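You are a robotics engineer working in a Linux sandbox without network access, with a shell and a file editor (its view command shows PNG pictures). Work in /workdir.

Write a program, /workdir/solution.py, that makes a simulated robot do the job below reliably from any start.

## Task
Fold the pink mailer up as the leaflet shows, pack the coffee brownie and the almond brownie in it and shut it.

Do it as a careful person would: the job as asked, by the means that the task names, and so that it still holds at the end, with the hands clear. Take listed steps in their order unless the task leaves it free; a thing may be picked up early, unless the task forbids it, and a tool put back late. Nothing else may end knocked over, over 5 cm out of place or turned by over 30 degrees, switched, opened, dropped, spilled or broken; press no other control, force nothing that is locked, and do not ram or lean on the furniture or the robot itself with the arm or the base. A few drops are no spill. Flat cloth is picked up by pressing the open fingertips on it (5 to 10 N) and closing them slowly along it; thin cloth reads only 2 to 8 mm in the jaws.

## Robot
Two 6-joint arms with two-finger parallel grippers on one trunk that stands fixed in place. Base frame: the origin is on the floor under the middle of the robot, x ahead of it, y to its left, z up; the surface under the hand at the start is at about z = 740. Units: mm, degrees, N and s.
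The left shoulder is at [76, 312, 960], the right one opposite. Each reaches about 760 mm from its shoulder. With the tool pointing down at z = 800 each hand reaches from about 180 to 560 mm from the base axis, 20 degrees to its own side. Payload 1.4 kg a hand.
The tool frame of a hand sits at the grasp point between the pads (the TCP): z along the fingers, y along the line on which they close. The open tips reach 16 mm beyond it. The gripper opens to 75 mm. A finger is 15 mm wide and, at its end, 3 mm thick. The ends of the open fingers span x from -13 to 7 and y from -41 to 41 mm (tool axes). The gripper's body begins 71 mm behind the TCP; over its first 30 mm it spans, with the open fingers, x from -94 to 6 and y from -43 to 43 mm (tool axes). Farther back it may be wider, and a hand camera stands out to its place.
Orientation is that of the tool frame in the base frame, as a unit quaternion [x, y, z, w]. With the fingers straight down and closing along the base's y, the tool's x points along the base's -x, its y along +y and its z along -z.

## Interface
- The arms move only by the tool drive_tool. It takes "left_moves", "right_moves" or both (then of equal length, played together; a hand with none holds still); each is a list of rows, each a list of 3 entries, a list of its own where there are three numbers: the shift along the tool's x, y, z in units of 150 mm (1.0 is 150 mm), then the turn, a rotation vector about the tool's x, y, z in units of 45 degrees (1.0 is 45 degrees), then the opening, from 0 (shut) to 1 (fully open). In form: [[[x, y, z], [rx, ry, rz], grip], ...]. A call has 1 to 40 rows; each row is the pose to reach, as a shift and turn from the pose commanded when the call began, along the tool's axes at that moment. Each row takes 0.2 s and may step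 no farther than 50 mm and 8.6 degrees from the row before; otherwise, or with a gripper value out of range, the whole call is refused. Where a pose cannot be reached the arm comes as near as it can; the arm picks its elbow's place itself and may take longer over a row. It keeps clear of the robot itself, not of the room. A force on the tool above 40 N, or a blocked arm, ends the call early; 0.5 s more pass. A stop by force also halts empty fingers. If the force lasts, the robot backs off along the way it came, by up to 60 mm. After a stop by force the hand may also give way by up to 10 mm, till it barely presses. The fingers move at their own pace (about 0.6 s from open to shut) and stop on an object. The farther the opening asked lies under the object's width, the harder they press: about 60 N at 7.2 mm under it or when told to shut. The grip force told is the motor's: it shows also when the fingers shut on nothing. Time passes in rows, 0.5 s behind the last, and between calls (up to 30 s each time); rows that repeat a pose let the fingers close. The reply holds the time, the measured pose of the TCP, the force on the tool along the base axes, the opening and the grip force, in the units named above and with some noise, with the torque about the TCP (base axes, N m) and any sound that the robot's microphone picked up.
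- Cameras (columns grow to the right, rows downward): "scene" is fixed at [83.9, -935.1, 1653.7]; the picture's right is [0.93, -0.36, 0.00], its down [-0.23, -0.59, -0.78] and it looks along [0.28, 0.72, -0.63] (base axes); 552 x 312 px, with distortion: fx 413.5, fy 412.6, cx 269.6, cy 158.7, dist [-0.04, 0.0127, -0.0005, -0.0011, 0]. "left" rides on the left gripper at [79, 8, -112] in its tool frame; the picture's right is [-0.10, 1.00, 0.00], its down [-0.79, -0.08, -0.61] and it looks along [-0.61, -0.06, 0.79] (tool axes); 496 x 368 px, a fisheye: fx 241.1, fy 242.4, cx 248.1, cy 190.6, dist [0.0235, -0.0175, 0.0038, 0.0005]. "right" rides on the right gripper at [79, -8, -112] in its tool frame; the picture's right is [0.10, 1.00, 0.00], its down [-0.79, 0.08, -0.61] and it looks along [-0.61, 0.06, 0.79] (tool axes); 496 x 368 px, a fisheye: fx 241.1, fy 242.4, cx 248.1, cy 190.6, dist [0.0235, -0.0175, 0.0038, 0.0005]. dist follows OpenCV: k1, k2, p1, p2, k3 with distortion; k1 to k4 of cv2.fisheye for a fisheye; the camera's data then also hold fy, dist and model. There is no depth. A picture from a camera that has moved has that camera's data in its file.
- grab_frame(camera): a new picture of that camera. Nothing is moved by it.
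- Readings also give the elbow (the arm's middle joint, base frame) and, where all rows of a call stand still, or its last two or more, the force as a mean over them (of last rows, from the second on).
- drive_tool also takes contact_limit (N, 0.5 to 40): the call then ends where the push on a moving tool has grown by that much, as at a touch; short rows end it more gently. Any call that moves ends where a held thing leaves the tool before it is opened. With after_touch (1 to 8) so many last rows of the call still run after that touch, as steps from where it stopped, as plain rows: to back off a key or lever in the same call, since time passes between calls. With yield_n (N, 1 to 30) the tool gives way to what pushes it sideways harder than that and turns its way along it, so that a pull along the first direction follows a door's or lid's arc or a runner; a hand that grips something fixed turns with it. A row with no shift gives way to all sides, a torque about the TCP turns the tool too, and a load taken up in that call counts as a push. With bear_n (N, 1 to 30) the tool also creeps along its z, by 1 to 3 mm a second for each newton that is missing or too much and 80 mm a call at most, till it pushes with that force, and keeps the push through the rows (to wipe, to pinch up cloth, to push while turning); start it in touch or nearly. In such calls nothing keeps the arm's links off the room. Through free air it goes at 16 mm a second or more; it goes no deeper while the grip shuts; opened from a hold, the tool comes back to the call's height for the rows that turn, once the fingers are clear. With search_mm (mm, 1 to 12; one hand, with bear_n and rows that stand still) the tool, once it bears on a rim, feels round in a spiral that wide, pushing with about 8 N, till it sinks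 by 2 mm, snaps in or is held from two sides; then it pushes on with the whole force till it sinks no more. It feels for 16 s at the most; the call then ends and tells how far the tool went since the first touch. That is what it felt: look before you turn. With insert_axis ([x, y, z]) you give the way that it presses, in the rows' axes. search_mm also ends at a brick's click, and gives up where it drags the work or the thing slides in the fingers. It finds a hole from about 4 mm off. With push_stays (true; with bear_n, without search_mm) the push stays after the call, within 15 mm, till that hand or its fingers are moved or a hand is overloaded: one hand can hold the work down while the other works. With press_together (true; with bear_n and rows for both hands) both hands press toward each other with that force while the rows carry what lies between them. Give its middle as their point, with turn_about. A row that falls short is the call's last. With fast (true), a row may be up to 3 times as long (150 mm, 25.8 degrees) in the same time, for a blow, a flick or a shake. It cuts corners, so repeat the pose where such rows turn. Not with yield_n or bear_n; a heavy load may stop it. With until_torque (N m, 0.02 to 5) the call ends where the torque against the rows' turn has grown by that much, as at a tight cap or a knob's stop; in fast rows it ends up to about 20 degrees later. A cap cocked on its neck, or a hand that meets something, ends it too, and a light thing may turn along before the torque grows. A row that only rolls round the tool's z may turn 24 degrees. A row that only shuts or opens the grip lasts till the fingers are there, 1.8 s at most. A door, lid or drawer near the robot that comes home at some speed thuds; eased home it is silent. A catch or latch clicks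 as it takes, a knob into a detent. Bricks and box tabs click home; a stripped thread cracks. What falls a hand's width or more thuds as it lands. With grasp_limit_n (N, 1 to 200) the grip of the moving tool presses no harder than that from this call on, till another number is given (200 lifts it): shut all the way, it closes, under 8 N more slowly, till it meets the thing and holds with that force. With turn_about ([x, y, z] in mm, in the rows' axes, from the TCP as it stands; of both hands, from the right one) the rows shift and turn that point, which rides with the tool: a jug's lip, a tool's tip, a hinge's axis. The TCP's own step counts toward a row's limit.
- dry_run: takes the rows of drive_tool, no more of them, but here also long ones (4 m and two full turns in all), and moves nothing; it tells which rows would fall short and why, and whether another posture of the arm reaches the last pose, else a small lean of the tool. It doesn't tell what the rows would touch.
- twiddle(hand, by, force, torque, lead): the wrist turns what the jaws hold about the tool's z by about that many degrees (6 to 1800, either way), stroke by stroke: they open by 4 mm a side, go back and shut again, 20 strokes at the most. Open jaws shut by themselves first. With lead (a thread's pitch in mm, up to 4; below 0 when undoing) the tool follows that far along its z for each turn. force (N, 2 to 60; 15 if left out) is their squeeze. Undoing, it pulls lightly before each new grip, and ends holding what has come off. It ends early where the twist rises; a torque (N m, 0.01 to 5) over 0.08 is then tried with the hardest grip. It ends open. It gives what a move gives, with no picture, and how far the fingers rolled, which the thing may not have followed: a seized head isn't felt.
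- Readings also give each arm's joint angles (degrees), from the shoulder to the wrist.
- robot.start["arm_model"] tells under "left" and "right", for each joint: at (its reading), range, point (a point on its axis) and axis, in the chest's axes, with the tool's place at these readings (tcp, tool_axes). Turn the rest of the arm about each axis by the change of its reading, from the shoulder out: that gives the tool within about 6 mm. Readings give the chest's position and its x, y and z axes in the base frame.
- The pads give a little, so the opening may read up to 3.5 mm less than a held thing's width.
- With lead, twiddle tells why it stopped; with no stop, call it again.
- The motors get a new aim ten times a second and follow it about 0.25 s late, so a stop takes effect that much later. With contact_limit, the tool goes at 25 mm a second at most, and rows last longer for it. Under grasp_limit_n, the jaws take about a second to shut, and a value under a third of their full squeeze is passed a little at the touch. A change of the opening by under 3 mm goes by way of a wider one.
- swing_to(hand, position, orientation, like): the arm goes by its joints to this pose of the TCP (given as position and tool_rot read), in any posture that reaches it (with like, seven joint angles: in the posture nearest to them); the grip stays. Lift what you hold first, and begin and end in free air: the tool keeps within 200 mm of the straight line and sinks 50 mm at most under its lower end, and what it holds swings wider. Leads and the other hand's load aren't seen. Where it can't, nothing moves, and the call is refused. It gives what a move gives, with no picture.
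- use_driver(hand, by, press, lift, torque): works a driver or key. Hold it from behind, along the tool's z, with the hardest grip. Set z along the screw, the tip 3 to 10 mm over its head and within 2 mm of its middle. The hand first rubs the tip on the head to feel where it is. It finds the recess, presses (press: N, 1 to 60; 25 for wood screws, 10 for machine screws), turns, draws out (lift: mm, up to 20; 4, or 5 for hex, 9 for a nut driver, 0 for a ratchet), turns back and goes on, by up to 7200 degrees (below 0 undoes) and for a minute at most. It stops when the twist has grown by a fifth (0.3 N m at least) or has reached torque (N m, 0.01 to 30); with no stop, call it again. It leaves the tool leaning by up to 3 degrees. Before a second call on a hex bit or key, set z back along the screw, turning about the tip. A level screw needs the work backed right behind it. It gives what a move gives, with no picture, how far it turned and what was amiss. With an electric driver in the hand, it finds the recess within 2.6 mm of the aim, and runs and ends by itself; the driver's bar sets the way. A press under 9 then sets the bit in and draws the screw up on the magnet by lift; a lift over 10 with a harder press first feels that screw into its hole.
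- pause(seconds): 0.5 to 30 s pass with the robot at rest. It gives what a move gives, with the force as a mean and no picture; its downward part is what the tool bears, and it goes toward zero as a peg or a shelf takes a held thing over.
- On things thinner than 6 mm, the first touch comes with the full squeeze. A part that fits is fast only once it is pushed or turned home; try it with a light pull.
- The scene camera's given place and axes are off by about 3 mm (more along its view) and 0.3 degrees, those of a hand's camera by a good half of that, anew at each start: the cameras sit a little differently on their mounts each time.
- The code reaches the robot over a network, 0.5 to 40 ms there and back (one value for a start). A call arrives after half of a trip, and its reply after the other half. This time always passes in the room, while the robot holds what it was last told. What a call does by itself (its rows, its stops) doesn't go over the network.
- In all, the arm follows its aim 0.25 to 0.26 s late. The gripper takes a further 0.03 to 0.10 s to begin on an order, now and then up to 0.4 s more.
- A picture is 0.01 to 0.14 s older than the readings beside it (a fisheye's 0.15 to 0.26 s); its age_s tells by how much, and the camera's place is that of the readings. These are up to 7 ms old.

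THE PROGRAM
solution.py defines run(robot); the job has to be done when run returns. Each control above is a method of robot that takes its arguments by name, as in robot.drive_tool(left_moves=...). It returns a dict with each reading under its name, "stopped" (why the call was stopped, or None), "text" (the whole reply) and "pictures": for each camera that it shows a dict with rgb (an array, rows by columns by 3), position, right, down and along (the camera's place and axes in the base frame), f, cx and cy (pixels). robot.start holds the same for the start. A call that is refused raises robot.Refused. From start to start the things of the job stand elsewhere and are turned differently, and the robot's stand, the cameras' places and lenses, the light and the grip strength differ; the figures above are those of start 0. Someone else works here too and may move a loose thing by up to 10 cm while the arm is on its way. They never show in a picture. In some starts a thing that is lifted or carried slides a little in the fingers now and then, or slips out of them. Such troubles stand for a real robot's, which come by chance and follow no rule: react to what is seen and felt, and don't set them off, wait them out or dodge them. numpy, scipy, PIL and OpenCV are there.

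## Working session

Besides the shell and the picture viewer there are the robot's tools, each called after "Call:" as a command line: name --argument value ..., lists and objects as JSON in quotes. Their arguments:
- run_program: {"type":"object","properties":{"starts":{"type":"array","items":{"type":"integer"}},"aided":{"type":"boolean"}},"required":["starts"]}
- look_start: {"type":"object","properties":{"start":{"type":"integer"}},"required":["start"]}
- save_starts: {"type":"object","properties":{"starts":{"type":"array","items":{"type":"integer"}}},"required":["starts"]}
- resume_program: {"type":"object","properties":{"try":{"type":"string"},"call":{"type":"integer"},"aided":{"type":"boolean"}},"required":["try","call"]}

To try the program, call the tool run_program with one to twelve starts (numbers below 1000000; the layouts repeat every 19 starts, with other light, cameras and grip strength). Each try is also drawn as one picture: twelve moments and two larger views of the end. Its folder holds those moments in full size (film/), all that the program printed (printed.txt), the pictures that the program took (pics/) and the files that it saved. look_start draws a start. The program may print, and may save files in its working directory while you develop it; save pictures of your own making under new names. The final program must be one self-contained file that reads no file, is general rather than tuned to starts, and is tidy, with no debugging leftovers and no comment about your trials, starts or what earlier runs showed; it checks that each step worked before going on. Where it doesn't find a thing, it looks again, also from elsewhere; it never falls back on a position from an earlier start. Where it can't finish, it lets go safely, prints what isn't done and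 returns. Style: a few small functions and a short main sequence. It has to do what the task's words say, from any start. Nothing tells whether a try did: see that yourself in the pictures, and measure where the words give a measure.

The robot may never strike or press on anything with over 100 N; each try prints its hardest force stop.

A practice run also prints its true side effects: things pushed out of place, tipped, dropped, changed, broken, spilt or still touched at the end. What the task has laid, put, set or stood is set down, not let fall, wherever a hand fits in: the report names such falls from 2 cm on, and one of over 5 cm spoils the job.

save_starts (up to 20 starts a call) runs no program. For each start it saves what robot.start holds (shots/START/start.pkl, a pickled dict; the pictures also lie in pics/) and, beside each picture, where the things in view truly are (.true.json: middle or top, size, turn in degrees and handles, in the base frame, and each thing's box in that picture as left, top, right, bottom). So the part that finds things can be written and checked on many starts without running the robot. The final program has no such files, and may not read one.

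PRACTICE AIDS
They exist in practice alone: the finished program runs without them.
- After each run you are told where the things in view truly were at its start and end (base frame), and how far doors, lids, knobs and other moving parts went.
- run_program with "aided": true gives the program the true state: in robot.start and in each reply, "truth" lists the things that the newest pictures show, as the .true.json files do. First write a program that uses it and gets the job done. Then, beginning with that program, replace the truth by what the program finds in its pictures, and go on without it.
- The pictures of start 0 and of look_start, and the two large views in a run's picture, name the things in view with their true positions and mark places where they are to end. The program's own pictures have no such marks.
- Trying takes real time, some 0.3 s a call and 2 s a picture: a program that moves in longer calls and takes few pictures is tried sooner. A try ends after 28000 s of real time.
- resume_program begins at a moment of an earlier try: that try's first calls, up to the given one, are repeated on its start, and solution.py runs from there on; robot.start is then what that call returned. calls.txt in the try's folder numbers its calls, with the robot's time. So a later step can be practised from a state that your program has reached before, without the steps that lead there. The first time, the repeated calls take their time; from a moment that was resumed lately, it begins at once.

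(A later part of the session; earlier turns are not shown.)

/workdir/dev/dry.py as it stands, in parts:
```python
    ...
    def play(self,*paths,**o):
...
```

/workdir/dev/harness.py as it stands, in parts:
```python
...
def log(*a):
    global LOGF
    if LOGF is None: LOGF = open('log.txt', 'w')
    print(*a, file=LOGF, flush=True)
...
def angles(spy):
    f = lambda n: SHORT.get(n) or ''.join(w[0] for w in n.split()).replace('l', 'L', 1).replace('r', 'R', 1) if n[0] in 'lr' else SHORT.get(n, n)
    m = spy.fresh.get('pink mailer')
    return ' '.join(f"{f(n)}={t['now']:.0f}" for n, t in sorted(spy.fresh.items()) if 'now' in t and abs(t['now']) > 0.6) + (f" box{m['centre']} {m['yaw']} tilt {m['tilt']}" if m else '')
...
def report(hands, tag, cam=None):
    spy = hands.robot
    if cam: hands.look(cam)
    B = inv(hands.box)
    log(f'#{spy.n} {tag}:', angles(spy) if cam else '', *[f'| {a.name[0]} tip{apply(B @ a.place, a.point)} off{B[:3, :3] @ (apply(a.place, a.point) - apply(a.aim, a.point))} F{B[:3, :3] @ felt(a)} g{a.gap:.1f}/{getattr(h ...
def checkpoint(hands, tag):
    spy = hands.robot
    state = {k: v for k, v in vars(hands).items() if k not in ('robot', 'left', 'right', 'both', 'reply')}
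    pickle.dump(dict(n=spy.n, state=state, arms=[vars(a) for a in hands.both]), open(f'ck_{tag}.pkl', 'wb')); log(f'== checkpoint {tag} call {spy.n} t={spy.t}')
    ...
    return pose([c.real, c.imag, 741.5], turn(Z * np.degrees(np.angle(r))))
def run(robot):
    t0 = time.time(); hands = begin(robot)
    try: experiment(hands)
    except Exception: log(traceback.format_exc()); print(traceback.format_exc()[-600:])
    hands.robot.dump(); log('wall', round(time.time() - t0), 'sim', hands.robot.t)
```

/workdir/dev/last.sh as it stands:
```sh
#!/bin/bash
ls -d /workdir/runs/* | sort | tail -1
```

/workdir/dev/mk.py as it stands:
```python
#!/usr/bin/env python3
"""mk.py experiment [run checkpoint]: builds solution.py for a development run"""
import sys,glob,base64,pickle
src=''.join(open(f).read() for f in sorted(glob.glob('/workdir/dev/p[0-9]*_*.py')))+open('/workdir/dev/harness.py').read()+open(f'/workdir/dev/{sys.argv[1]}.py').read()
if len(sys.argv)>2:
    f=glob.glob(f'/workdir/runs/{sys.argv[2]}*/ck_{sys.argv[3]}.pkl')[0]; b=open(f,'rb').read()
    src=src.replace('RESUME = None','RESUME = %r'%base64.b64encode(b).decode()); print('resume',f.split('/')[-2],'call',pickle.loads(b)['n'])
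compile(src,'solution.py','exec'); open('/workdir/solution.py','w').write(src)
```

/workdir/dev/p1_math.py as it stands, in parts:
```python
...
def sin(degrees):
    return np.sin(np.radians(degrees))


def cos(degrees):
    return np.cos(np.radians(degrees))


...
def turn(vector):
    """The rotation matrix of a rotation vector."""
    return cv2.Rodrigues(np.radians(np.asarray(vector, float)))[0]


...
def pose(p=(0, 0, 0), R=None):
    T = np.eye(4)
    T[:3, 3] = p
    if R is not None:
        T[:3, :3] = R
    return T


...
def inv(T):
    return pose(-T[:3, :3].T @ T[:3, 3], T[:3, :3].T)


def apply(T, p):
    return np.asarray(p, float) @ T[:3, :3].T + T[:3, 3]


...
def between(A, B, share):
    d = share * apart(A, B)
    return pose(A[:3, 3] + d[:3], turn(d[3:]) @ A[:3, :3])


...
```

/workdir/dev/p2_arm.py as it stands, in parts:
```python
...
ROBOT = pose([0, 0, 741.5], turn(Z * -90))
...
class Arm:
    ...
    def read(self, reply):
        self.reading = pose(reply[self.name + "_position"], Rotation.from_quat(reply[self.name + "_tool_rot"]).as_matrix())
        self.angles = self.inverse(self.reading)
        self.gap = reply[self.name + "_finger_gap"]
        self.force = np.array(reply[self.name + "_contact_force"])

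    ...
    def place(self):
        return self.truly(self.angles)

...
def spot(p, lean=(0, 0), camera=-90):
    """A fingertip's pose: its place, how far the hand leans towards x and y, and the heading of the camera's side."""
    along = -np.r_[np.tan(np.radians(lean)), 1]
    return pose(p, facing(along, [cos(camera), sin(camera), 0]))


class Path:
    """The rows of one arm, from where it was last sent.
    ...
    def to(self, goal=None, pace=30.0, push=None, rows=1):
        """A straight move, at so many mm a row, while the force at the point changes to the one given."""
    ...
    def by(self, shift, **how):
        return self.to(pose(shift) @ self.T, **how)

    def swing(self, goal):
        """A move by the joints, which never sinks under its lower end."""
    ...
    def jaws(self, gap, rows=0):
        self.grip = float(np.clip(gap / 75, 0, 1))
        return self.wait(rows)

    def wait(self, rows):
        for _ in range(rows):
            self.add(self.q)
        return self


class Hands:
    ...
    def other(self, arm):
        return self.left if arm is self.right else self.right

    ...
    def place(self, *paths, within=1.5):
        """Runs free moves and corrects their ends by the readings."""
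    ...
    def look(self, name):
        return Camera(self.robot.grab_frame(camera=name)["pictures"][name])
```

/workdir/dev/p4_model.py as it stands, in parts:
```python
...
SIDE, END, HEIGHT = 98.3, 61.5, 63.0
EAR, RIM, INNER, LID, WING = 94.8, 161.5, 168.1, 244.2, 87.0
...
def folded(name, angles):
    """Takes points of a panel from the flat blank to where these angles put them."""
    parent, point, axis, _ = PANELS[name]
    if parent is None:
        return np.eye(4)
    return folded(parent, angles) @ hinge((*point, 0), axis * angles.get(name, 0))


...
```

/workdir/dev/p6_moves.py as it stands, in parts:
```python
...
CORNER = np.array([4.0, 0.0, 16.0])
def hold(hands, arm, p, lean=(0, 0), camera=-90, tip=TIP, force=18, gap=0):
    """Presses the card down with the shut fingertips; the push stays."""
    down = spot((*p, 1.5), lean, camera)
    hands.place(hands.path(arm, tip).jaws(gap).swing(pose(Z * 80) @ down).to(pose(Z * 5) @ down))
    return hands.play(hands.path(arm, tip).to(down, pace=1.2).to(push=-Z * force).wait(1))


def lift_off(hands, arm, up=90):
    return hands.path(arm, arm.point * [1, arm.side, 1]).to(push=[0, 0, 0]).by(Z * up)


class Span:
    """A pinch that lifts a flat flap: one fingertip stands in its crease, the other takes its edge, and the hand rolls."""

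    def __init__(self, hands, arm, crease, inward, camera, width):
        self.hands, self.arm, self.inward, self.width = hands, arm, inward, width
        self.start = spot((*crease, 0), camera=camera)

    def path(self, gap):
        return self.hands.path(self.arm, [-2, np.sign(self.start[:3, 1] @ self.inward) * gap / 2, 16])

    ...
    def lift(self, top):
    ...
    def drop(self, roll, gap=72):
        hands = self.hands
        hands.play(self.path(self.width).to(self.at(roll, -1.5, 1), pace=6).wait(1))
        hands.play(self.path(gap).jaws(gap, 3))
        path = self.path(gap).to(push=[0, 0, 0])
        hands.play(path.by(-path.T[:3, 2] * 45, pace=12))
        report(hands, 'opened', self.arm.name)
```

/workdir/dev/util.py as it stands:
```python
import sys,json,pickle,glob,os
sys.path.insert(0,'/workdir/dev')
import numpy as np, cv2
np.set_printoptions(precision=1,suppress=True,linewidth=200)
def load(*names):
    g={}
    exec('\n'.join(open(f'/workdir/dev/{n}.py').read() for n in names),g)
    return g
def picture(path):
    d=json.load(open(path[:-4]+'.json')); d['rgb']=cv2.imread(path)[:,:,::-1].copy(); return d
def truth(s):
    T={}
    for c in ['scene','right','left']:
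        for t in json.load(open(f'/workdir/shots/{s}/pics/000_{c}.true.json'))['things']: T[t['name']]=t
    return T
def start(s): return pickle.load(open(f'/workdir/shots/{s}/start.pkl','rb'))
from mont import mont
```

Call:
resume_program --try "018_start17" --call 96 --aided true

```text
start 17: the program ran to its end; ended at 243 s after 29 calls; force stops 0; side effects: post box front is still touched; post box right back ear is still touched; picture: runs/019_start17/film.png
truly, at the start (base frame, mm): pink mailer middle [384.0, -31.0, 741.0], turned -90.0 degrees; coffee brownie middle [540.0, 257.0, 750.0], turned 69.0 degrees; pink mailer inside top [388.0, -31.0, 743.0], turned -90.0 degrees; almond brownie middle [364.0, -406.0, 750.0], turned -140.0 degrees; pink mailer right front ear middle [293.0, -154.0, 741.0], turned to -0.0 degrees (shut 90.0, open 0.0); pink mailer right outer wall middle [385.0, -161.0, 741.0], turned to 0.0 degrees (shut 90.0, open 0.0); pink mailer right wall top middle [385.0, -196.0, 741.0], turned to 0.0 degrees (shut 90.0, open 0.0); pink mailer right inner wall middle [385.0, -231.0, 741.0], turned to 0.0 degrees (shut 90.0, open 0.0); pink mailer front wall middle [291.0, -32.0, 741.0], turned to 0.0 degrees (shut 90.0, open 0.0); pink mailer right back ear middle [476.0, -153.0, 741.0], turned to 0.0 degrees (shut 90.0, open 0.0); pink mailer back wall middle [477.0, -31.0, 741.0], turned to -0.0 degrees (shut 90.0, open 0.0); pink mailer left front ear middle [291.0, 90.0, 741.0], turned to -0.0 degrees (shut 90.0, open 0.0); pink mailer left outer wall middle [383.0, 99.0, 741.0], turned to 0.0 degrees (shut 90.0, open 0.0); pink mailer right lid wing middle [570.0, -141.0, 741.0], turned to 0.0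 degrees (shut 90.0, open 0.0); pink mailer left inner wall middle [382.0, 168.0, 741.0], turned to 0.0 degrees (shut 90.0, open 0.0); pink mailer lid middle [568.0, -30.0, 741.0], turned to -0.0 degrees (shut 90.0, open 0.0)
truly, at the end (base frame, mm): pink mailer middle [373.0, -6.0, 741.0], turned -82.0 degrees; coffee brownie middle [540.0, 257.0, 750.0], turned 69.0 degrees; pink mailer inside top [377.0, -5.0, 743.0], turned -82.0 degrees; almond brownie middle [364.0, -406.0, 750.0], turned -140.0 degrees; pink mailer right back ear middle [451.0, -118.0, 772.0], turned to -2.3 degrees (shut 90.0, open 0.0); pink mailer front wall middle [282.0, -19.0, 741.0], turned to -0.0 degrees (shut 90.0, open 0.0); pink mailer right lid wing middle [449.0, -105.0, 866.0], turned to -22.6 degrees (shut 90.0, open 0.0); pink mailer right outer wall middle [392.0, -134.0, 742.0], turned to 0.7 degrees (shut 90.0, open 0.0); pink mailer right front ear middle [300.0, -140.0, 742.0], turned to 0.1 degrees (shut 90.0, open 0.0); pink mailer right wall top middle [397.0, -169.0, 742.0], turned to 1.1 degrees (shut 90.0, open 0.0); pink mailer right inner wall middle [402.0, -203.0, 743.0], turned to -0.0 degrees (shut 90.0, open 0.0); pink mailer back wall middle [432.0, 3.0, 773.0], turned to 94.6 degrees (shut 90.0, open 0.0); pink mailer lid middle [424.0, 2.0, 864.0], turned to 0.4 degrees (shut 90.0, open 0.0); pink mailer left front ear middle [265.0, 102.0, 742.0], turned to 1.1 degrees (shut 90.0, open 0.0); pink mailer tuck flap middle [417.0, 1.0, 952.0], turned to -1.3 degrees (shut 90.0, open 0.0); pink mailer left outer wall middle [355.0, 123.0, 742.0], turned to 0.7 degrees (shut 90.0, open 0.0)
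truly, parts that move: pink mailer right front ear turns from 90 (shut) to 0 (open) degrees: -0 at the start, -0 to 0.1 on the way, 0.1 at the end; pink mailer right outer wall turns from 90 (shut) to 0 (open) degrees: 0 at the start, -0.1 to 0.8 on the way, 0.7 at the end; pink mailer right wall top turns from 90 (shut) to 0 (open) degrees: 0 at the start, 0 to 1.2 on the way, 1.1 at the end; pink mailer right inner wall turns from 90 (shut) to 0 (open) degrees: 0 at the start, 0 to 0 on the way, -0 at the end; pink mailer front wall turns from 90 (shut) to 0 (open) degrees: 0 at the start, 0 to 1.8 on the way, -0 at the end; pink mailer right back ear turns from 90 (shut) to 0 (open) degrees: 0 at the start, -22.4 to 7.3 on the way, -2.3 at the end; pink mailer back wall turns from 90 (shut) to 0 (open) degrees: -0 at the start, -0 to 147.4 on the way, 94.6 at the end; pink mailer left front ear turns from 90 (shut) to 0 (open) degrees: -0 at the start, -0 to 1.3 on the way, 1.1 at the end
```

```bash
cd /workdir; cat $(dev/last.sh)/log.txt | sed 's/| l tip.*| r/| r/'
```

```text
#98 sweep 140: B=137 Lfe=1 Lid=1 Rbe=-2 RLw=1 Rwt=1 box[376.0, -27.0, 741.0] -91.0 tilt 0 | r tip[44.4 15.9 36.7] off[1.2 2.7 2.1] F[-1.  -3.3 -4.6] g0.0/40N
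#100 sweep 140: B=138 Lfe=1 Lid=1 Rbe=-4 RLw=1 Rwt=1 box[376.0, -27.0, 741.0] -91.0 tilt 0 | r tip[43.7 15.2 35.6] off[2.7 3.  0.8] F[-1.4 -3.8 -5. ] g0.0/40N
#101 top 0 0: B=138 Lfe=1 Lid=1 Rbe=-4 RLw=1 Rwt=1 box[376.0, -27.0, 741.0] -91.0 tilt 0 | r tip[43.7 15.2 35.6] off[2.7 3.  0.8] F[-1.4 -3.8 -5. ] g0.0/40N
#103 sweep 70: B=78 Lfe=1 Rbe=1 RLw=2 Rwt=1 box[376.0, -27.0, 742.0] -91.0 tilt 0 | r tip[72.6 70.  51.5] off[-0.7 -1.1  0.7] F[ 0.1  0.1 -0.1] g0.0/40N
#105 sweep 140.0: B=138 Lfe=1 Rbe=-3 RLw=-27 Rwt=1 box[375.0, -7.0, 741.0] -82.0 tilt 0 | r tip[48.  26.8 35. ] off[ 4.7 13.5  0.4] F[-1.7 -5.3 -4.7] g0.0/40N
#107 top 10 0: B=139 Lfe=1 Rbe=-7 RLw=-27 Rwt=1 box[375.0, -7.0, 741.0] -82.0 tilt 0 | r tip[48.  26.8 35. ] off[ 4.7 13.5  0.4] F[-1.7 -5.3 -4.7] g0.0/40N
#109 sweep 70: B=93 Lfe=1 Rbe=5 RLw=-20 Rwt=1 box[375.0, -7.0, 742.0] -82.0 tilt 0 | r tip[73.1 69.3 53.4] off[-0.1 -1.8  2.6] F[-0.5  0.6 -0.5] g0.0/41N
#111 sweep 140.0: B=138 Lfe=1 Rbe=-4 RLw=-30 box[375.0, -7.0, 741.0] -82.0 tilt 0 | r tip[47.1 25.4 36.4] off[ 3.8 12.1  1.8] F[-1.7 -5.1 -5.1] g0.0/40N
#113 top 30 0: B=139 Lfe=1 Rbe=-7 RLw=-30 box[375.0, -7.0, 741.0] -82.0 tilt 0 | r tip[47.1 25.4 36.4] off[ 3.8 12.1  1.8] F[-1.7 -5.1 -5.1] g0.0/40N
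#115 sweep 70: B=92 Lfe=1 Lid=1 Rbe=5 RLw=-23 box[375.0, -7.0, 742.0] -82.0 tilt 0 | r tip[72.9 69.9 53.7] off[-0.3 -1.1  2.9] F[-0.2  0.3 -0.5] g0.0/40N
#117 sweep 144.0: B=144 Lfe=1 Lid=4 Rbe=-13 RLw=-22 Rwt=1 Tk=-1 box[375.0, -7.0, 741.0] -82.0 tilt 0 | r tip[41.1 -6.7 45.8] off[ -2.2 -17.7  14.2] F[ -3.5  -4.5 -17.2] g0.0/40N
#118 top 0 8: B=144 Lfe=1 Lid=4 Rbe=-14 RLw=-22 Rwt=1 Tk=-1 box[375.0, -7.0, 741.0] -82.0 tilt 0 | r tip[41.1 -6.7 45.8] off[ -2.2 -17.7  14.2] F[ -3.5  -4.5 -17.2] g0.0/40N
#120 sweep 70: B=94 Lfe=1 Rbe=3 RLw=-23 Rwt=1 Tk=-1 box[375.0, -7.0, 742.0] -82.0 tilt 0 | r tip[72.6 69.1 54.8] off[-0.6 -2.   4. ] F[-0.3  0.6 -0.8] g0.0/40N
#122 sweep 148.0: B=147 Lfe=1 Lid=-1 Rbe=-22 RLw=-36 Row=1 Rwt=1 Tk=-2 box[373.0, -6.0, 741.0] -82.0 tilt 0 | r tip[58.4  7.8 30.4] off[15.2 -1.1  1.8] F[ -8.2 -10.6 -23.5] g0.0/40N
#123 top 0 16: B=147 Lfe=1 Lid=-1 Rbe=-22 RLw=-36 Row=1 Rwt=1 Tk=-2 box[373.0, -6.0, 741.0] -82.0 tilt 0 | r tip[58.4  7.8 30.4] off[15.2 -1.1  1.8] F[ -8.2 -10.6 -23.5] g0.0/40N
#125 sweep 70: B=95 Lfe=1 Low=1 Rbe=-2 RLw=-23 Row=1 Rwt=1 Tk=-1 box[373.0, -6.0, 741.0] -82.0 tilt 0 | r tip[70.  68.2 59.2] off[-3.2 -2.9  8.4] F[ 0.7  0.6 -1.5] g0.0/41N
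wall 217 sim 242.9
```

```bash
cd /workdir
cat > dev/p7_fold.py <<'E'
# ---------------------------------------------------------------- folding

def spring(angle, rest, stiffness):
    """The torque that a crease takes at this angle when it last came to rest at that one."""
    return stiffness * np.clip(angle - rest, 0, 0.44 * angle + 6)


def swivel(p, lean, yaw=0, pitch=0):
    """A fingertip's pose with the camera towards the robot and the hand leaning outwards."""
    return pose(p, turn(Z * yaw) @ turn(Y * lean) @ turn(X * pitch) @ spot(p)[:3, :3])


def loosen_side(hands, arm):
    span = Span(hands, arm, (INNER, -5), -X, -90, 62)
    span.lift(52)
    span.drop(26)


def loosen_back(hands, arm):
    span = Span(hands, arm, (118, 63), -Y, 0, 58)
    span.lift(58)
    span.drop(22, 64)


def push_back(hands, arm, keys, holder):
    """Sweeps the back wall up from the side; the keys are its angle and the fingertip's radius, x and lean."""
    def add(path, key, rest):
        angle, r, u, lean = key
        push = (Z * cos(angle) - Y * sin(angle)) * (spring(angle, rest, 4.4) + 30 * cos(angle)) / max(r, 55)
        return path.to(at(*key), push=push, pace=8)

    def at(angle, r, u, lean):
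        return swivel([u, END + r * cos(angle), r * sin(angle)], lean, -5)

    entry = pose(X * 70) @ at(*keys[0])
    hands.place(hands.path(arm, CORNER).jaws(0).swing(pose(Z * 70) @ entry).to(entry))
    hold(hands, hands.other(arm), *holder)
    path, rest = hands.path(arm, CORNER).to(at(*keys[0]), pace=12), 0.56 * keys[-1][0] - 3
    for key in keys:
        add(path, key, max(26, keys[0][0]))
    hands.play(path.wait(3))
    report(hands, 'back top', 'scene')
    path = hands.path(arm, CORNER)
    for key in keys[-2::-1]:
        add(path, key, rest)
        if key[0] < rest - 10:
            break
    hands.play(path.to(push=[0, 0, 0]).by(X * 90, pace=15).by(Z * 70))
    hands.play(lift_off(hands, hands.other(arm), 60))
    report(hands, 'back free', 'scene')


def start_back(hands, arm):
    keys = [(4, 80, 100, 60), (8, 75, 90, 62), (20, 68, 86, 70), (32, 60, 82, 75), (45, 54, 80, 76), (60, 50, 78, 76), (75, 50, 76, 76), (88, 50, 74, 76)]
    push_back(hands, arm, keys, ((15, -28), (25, -3), 0, CORNER, 18, 52))


def finish_back(hands, arm):
    keys = [(32, 60, 86, 75), (45, 54, 80, 76), (60, 50, 78, 76), (80, 50, 74, 76), (100, 52, 70, 74), (120, 54, 55, 58), (144, 54, 45, 45)]
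    push_back(hands, arm, keys, ((-5, -50), (15, -30), 0, CORNER))


def drag(hands, goal, points):
    """Slides the mailer to this pose under two fingertips."""
    def path(arm, share, p):
        step = inv(hands.box) @ between(hands.box, goal, share)
        return spot(apply(step, [*p, 1.5]) * [arm.side, 1, 1], (12, 0))

    both = list(zip(hands.both, points))
    hands.place(*[hands.path(arm).jaws(0).swing(pose(Z * 80) @ path(arm, 0, p)).to(pose(Z * 5) @ path(arm, 0, p)) for arm, p in both], within=3)
    hands.play(*[hands.path(arm).to(path(arm, 0, p), pace=1.2).to(push=-Z * 7).wait(1) for arm, p in both])
    paths = [hands.path(arm) for arm in hands.both]
    n = int(max(np.linalg.norm(path(arm, 1, p) - path(arm, 0, p)) for arm, p in both) / 8) + 2
    for way, (arm, p) in zip(paths, both):
        for i in range(1, n + 1):
            T = path(arm, i / n, p)
            step = (T - way.T)[:3, 3]
            way.to(T, push=2.4 * step / (np.linalg.norm(step) + 0.5) - Z * 7)
    hands.play(*[way.wait(2) for way in paths])
    report(hands, 'dragged', 'scene')
    hands.play(*[lift_off(hands, arm, 80) for arm in hands.both])


def loosen_front(hands, arm):
    span = Span(hands, arm, (60, -END), Y, 0, 60)
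    span.lift(36)
    span.drop(15)


def push_front(hands, arm):
    def at(angle, r, tilt):
        return spot([60, -END - r * cos(angle), r * sin(angle)], (28, -tilt), 0)

    def add(path, key, rest):
        angle, r, _ = key
        path.to(at(*key), push=(Z * cos(angle) + Y * sin(angle)) * spring(angle, rest, 4.2) / (60 if angle < 70 else r + 4), pace=7)

    keys = [(3, 58, 28), (14, 52, 28), (30, 48, 28), (50, 46, 25), (70, 46, 18), (90, 46, 8), (115, 48, 5), (144, 50, 5)]
    tip, entry = [4, -20, 16], at(3, 80, 28)
    hands.place(hands.path(arm, tip).jaws(40).swing(pose(Z * 60) @ entry).to(entry))
    hold(hands, hands.other(arm), (35, 18), (30, -5), 0, CORNER, 18, 30)
    path = hands.path(arm, tip)
    for key in keys:
        add(path, key, 13)
        if STEP: hands.play(path.wait(1)); report(hands, f'front {key}', 'scene'); path = hands.path(arm, tip)
    hands.play(path.wait(3))
    report(hands, 'front top', 'scene')
    path = hands.path(arm, tip)
    for key in keys[-2:3:-1]:
        add(path, key, 77)
    hands.play(path.by(-Y * 8).by(Z * 80))
    hands.play(lift_off(hands, hands.other(arm), 80))
    report(hands, 'front free', 'scene')


def fold_ear(hands, arm, end):
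    """Bends the ear of the front (-1) or back (1) wall well past square."""
    wall = "front" if end < 0 else "back"

    def add(path, angle, rest):
        panel = folded((wall + " ear", 1), {wall: 77, (wall + " ear", 1): angle})
        yaw = np.interp(angle, [0, 60, 160], [-35, -5, 0]) if end < 0 else np.interp(angle, [30, 90, 160], [-3, -40, -68])
        return path.to(swivel(apply(panel, [EAR + 46, end * (END + 18), -5]), 42, yaw), push=panel[:3, 2] * spring(angle, rest, 1.44) / 46, pace=10)

    first = add(hands.path(arm), -18, 0).T
    hands.place(hands.path(arm).jaws(0).swing(pose([40, 0, 80]) @ first).to(first), within=3)
    path = hands.path(arm)
    for angle in range(0, 161, 20):
        add(path, angle, 0)
        if STEP and angle % 40 == 0: hands.play(path.wait(1)); report(hands, f'ear {angle}', 'scene'); path = hands.path(arm)
    hands.play(path.wait(2))
    report(hands, wall + ' ear top', 'scene')
    path = hands.path(arm)
    for angle in range(140, 59, -20):
        add(path, angle, 82)
    hands.play(path.by([40, 0, 80]))
    report(hands, wall + ' ear free', 'scene')


def fold_ears(hands, arm):
    hold(hands, hands.other(arm), (140, -12), (15, 0), 0, CORNER, 18, 55)
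    fold_ear(hands, arm, 1)
    fold_ear(hands, arm, -1)
    hands.play(lift_off(hands, hands.other(arm), 90))
E
cat > dev/e13.py <<'E'
DRY = globals().get('DRY'); STEP = True
def park(hands, arm): return Path(arm).swing(spot([400, 300, 190]))
def experiment(hands):
    L, R = hands.both
    loosen_side(hands, L); locate(hands)
    hands.play(hands.path(L).by(Z * 60).swing(spot([260, -20, 140])))
    loosen_side(hands, R); locate(hands)
    loosen_back(hands, R); locate(hands)
    hands.play(hands.path(R).by(Z * 40))
    start_back(hands, R); locate(hands)
    checkpoint(hands, 'start')
    goal = pose([405, 0, 0]) @ ROBOT
    drag(hands, goal, [(-130, -10), (130, -10)]); locate(hands, goal)
    checkpoint(hands, 'drag')
    finish_back(hands, R); locate(hands)
    checkpoint(hands, 'back')
    hands.play(hands.path(L).swing(spot([200, -20, 140])))
    loosen_front(hands, R); locate(hands)
    checkpoint(hands, 'front0')
    push_front(hands, R); locate(hands)
    checkpoint(hands, 'front')
    fold_ears(hands, R); locate(hands)
    checkpoint(hands, 'earsR')
    fold_ears(hands, L); locate(hands)
    checkpoint(hands, 'ears')
E
python3 - <<'E'
h=open('/workdir/dev/harness.py').read()
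h=h.replace("def run(robot):","""def locate(hands, guess=None):
    if globals().get('DRY'):
        if guess is not None: hands.box = guess
        return
    hands.look('scene'); T = hands.robot.fresh
    if 'pink mailer' not in T: log('  not in view'); return
    Q, A = [], []
    for n, p, a in [('front wall', -1j * END, -1), ('back wall', 1j * END, 1), ('right outer wall', SIDE, -1j), ('left outer wall', -SIDE, 1j)]:
        if n in T: Q.append((complex(*T[n]['pivot'][:2]), p)); A.append(complex(*T[n]['axis'][:2]) / a)
    Q.append((complex(*T['pink mailer']['centre'][:2]), 0)); A.append(np.exp(1j * np.radians(T['pink mailer']['yaw'])))
    r = np.mean(A); r /= abs(r); c = np.mean([q - r * p for q, p in Q])
    hands.box = pose([c.real, c.imag, 741.5], turn(Z * np.degrees(np.angle(r)))); log(f'  located {c.real:.1f} {c.imag:.1f} {np.degrees(np.angle(r)):.1f}', angles(hands.robot))
def run(robot):""")
open('/workdir/dev/harness.py','w').write(h)
E
python3 dev/mk.py e13 005 cal; python3 dev/dry.py 17
```

```text
resume 005_start17 call 47
  ! lift hands.play(self.path(width).to(self.at(top, -1.5, 1), pace=6).wait(1)) {'table': (-19, 22), 'limit': (0, 19)} of 24 [ 38.  79.  43.  85. 129.  53.]
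  ! drop hands.play(self.path(self.width).to(self.at(roll, -1.5, 1), pace=6).wa {'table': (-15, 0)} of 13
  ! lift hands.play(self.path(width).to(self.at(top, -1.5, 1), pace=6).wait(1)) {'limit': (0, 14)} of 17 [ 37.  70.  53.  85.  69. -59.]
  ! push_front hands.place(hands.path(arm, tip).jaws(40).swing(pose(Z * 60) @ entry). {'trunk': (-17, 10)} of 11
  ! hold hands.place(hands.path(arm, tip).jaws(gap).swing(pose(Z * 80) @ down). {'trunk': (-17, 0)} of 20
  ! hold return hands.play(hands.path(arm, tip).to(down, pace=1.2).to(push=-Z * {'trunk': (-17, 0)} of 12
  ! push_front if STEP: hands.play(path.wait(1)); report(hands, f'front {key}', 'scen {'table': (2, 2), 'trunk': (-15, 0)} of 4
  ! push_front if STEP: hands.play(path.wait(1)); report(hands, f'front {key}', 'scen {'trunk': (2, 0)} of 3
  ! push_front if STEP: hands.play(path.wait(1)); report(hands, f'front {key}', 'scen {'trunk': (10, 0)} of 4
  ! push_front if STEP: hands.play(path.wait(1)); report(hands, f'front {key}', 'scen {'arms': (9, 2)} of 4
  ! push_front if STEP: hands.play(path.wait(1)); report(hands, f'front {key}', 'scen {'arms': (1, 3)} of 5
  ! push_front hands.play(path.wait(3)) {'arms': (1, 0)} of 3
  ! push_front hands.play(path.by(-Y * 8).by(Z * 80)) {'arms': (4, 0)} of 15
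dry ok, time 255
```

```bash
cd /workdir; python3 - <<'E'
s=open('dev/p6_moves.py').read()
s=s.replace("""crease, inward, camera, width):
        self.hands, self.arm, self.inward, self.width = hands, arm, inward, width
        self.start = spot((*crease, 0), camera=camera)""","""crease, inward, camera, width, lean=0):
        self.hands, self.arm, self.inward, self.width = hands, arm, inward, width
        self.start = spot((*crease, 0), lean * np.array([cos(camera), sin(camera)]), camera)
        self.x = 4 if lean else -2""")
s=s.replace("[-2, np.sign(self.start","[self.x, np.sign(self.start")
open('dev/p6_moves.py','w').write(s)
s=open('dev/p7_fold.py').read()
s=s.replace("""(INNER, -5), -X, -90, 62)
    span.lift(52)
    span.drop(26)""","""(INNER, -5), -X, -90, 62, 15)
    span.lift(45)
    span.drop(22)""")
s=s.replace("""(60, -END), Y, 0, 60)
    span.lift(36)
    span.drop(15)""","""(60, -END), Y, 0, 60, 22)
    span.lift(45)
    span.drop(22)""")
s=s.replace("return spot([60, -END - r * cos(angle), r * sin(angle)], (28, -tilt), 0)","return spot([64, -END - r * cos(angle), r * sin(angle)], (np.interp(angle, [30, 110], [12, 32]), -tilt), 0)")
s=s.replace("[(3, 58, 28), (14, 52, 28), (30, 48, 28), (50, 46, 25),","[(4, 57, 22), (16, 51, 24), (30, 48, 26), (50, 46, 25),").replace("at(3, 80, 28)","at(4, 75, 16)").replace("(35, 18), (30, -5)","(42, 18), (32, -5)")
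open('dev/p7_fold.py','w').write(s)
E
sed -i 's/pose(\[405, 0, 0\])/pose([410, 0, 0])/' dev/e13.py; python3 dev/mk.py e13 005 cal; python3 dev/dry.py 17
```

```text
resume 005_start17 call 47
  ! lift hands.play(self.path(width).to(self.at(top, -1.5, 1), pace=6).wait(1)) {'limit': (0, 19)} of 21 [ 28.  70.  56.  85.  50. -64.]
  ! push_front hands.place(hands.path(arm, tip).jaws(40).swing(pose(Z * 60) @ entry). {'trunk': (13, 9)} of 10
  ! hold hands.place(hands.path(arm, tip).jaws(gap).swing(pose(Z * 80) @ down). {'trunk': (13, 0)} of 20
  ! hold return hands.play(hands.path(arm, tip).to(down, pace=1.2).to(push=-Z * {'trunk': (13, 0)} of 12
dry ok, time 254
```

```bash
cd /workdir; python3 - <<'E'
s=open('dev/p7_fold.py').read()
s=s.replace("""60, 22)
    span.lift(45)""","""60, 22)
    span.lift(41)""")
open('dev/p7_fold.py','w').write(s)
E
python3 dev/mk.py e13 005 cal
```

```text
resume 005_start17 call 47
```

Call:
resume_program --try "005_start17" --call 47 --aided true

```text
start 17: the program ran to its end; ended at 403 s after 196 calls; force stops 1, the hardest at 40 N; side effects: none; picture: runs/020_start17/film.png
truly, at the start (base frame, mm): pink mailer middle [384.0, -31.0, 741.0], turned -90.0 degrees; coffee brownie middle [540.0, 257.0, 750.0], turned 69.0 degrees; pink mailer inside top [388.0, -31.0, 743.0], turned -90.0 degrees; almond brownie middle [364.0, -406.0, 750.0], turned -140.0 degrees; pink mailer right front ear middle [293.0, -154.0, 741.0], turned to -0.0 degrees (shut 90.0, open 0.0); pink mailer right outer wall middle [385.0, -161.0, 741.0], turned to 0.0 degrees (shut 90.0, open 0.0); pink mailer right wall top middle [385.0, -196.0, 741.0], turned to 0.0 degrees (shut 90.0, open 0.0); pink mailer right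 inner wall middle [385.0, -231.0, 741.0], turned to 0.0 degrees (shut 90.0, open 0.0); pink mailer front wall middle [291.0, -32.0, 741.0], turned to 0.0 degrees (shut 90.0, open 0.0); pink mailer right back ear middle [476.0, -153.0, 741.0], turned to 0.0 degrees (shut 90.0, open 0.0); pink mailer back wall middle [477.0, -31.0, 741.0], turned to -0.0 degrees (shut 90.0, open 0.0); pink mailer left front ear middle [291.0, 90.0, 741.0], turned to -0.0 degrees (shut 90.0, open 0.0); pink mailer left outer wall middle [383.0, 99.0, 741.0], turned to 0.0 degrees (shut 90.0, open 0.0); pink mailer right lid wing middle [570.0, -141.0, 741.0], turned to 0.0 degrees (shut 90.0, open 0.0); pink mailer left inner wall middle [382.0, 168.0, 741.0], turned to 0.0 degrees (shut 90.0, open 0.0); pink mailer lid middle [568.0, -30.0, 741.0], turned to -0.0 degrees (shut 90.0, open 0.0)
truly, at the end (base frame, mm): pink mailer middle [417.0, -15.0, 742.0], turned -85.0 degrees; coffee brownie middle [540.0, 257.0, 750.0], turned 69.0 degrees; pink mailer inside top [421.0, -15.0, 743.0], turned -85.0 degrees; almond brownie middle [364.0, -406.0, 750.0], turned -140.0 degrees; pink mailer right outer wall middle [428.0, -145.0, 741.0], turned to -0.0 degrees (shut 90.0, open 0.0); pink mailer right wall top middle [431.0, -179.0, 742.0], turned to 0.8 degrees (shut 90.0, open 0.0); pink mailer right inner wall middle [433.0, -212.0, 751.0], turned to 16.5 degrees (shut 90.0, open 0.0); pink mailer left inner wall middle [400.0, 182.0, 750.0], turned to 15.7 degrees (shut 90.0, open 0.0); pink mailer left wall top middle [403.0, 149.0, 742.0], turned to 0.7 degrees (shut 90.0, open 0.0); pink mailer right back ear middle [509.0, -130.0, 765.0], turned to 12.1 degrees (shut 90.0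, open 0.0); pink mailer left outer wall middle [406.0, 114.0, 742.0], turned to 0.0 degrees (shut 90.0, open 0.0); pink mailer right front ear middle [337.0, -145.0, 749.0], turned to -0.3 degrees (shut 90.0, open 0.0); pink mailer left front ear middle [316.0, 99.0, 749.0], turned to -0.9 degrees (shut 90.0, open 0.0); pink mailer left back ear middle [492.0, 114.0, 759.0], turned to -1.5 degrees (shut 90.0, open 0.0); pink mailer right lid wing middle [585.0, -112.0, 818.0], turned to 1.1 degrees (shut 90.0, open 0.0); pink mailer back wall middle [503.0, -8.0, 761.0], turned to 37.9 degrees (shut 90.0, open 0.0)
truly, parts that move: pink mailer right front ear turns from 90 (shut) to 0 (open) degrees: -0 at the start, -1 to 0.1 on the way, -0.3 at the end; pink mailer right outer wall turns from 90 (shut) to 0 (open) degrees: 0 at the start, -0.6 to 0.7 on the way, -0 at the end; pink mailer right wall top turns from 90 (shut) to 0 (open) degrees: 0 at the start, -1.4 to 1.1 on the way, 0.8 at the end; pink mailer right inner wall turns from 90 (shut) to 0 (open) degrees: 0 at the start, 0 to 46.2 on the way, 16.5 at the end; pink mailer front wall turns from 90 (shut) to 0 (open) degrees: 0 at the start, 0 to 43.4 on the way, 14.3 at the end; pink mailer right back ear turns from 90 (shut) to 0 (open) degrees: 0 at the start, 0 to 33.9 on the way, 12.1 at the end; pink mailer back wall turns from 90 (shut) to 0 (open) degrees: -0 at the start, -0 to 109.9 on the way, 37.9 at the end; pink mailer left front ear turns from 90 (shut) to 0 (open) degrees: -0 at the start, -0.9 to 0.2 on the way, -0.9 at the end
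```

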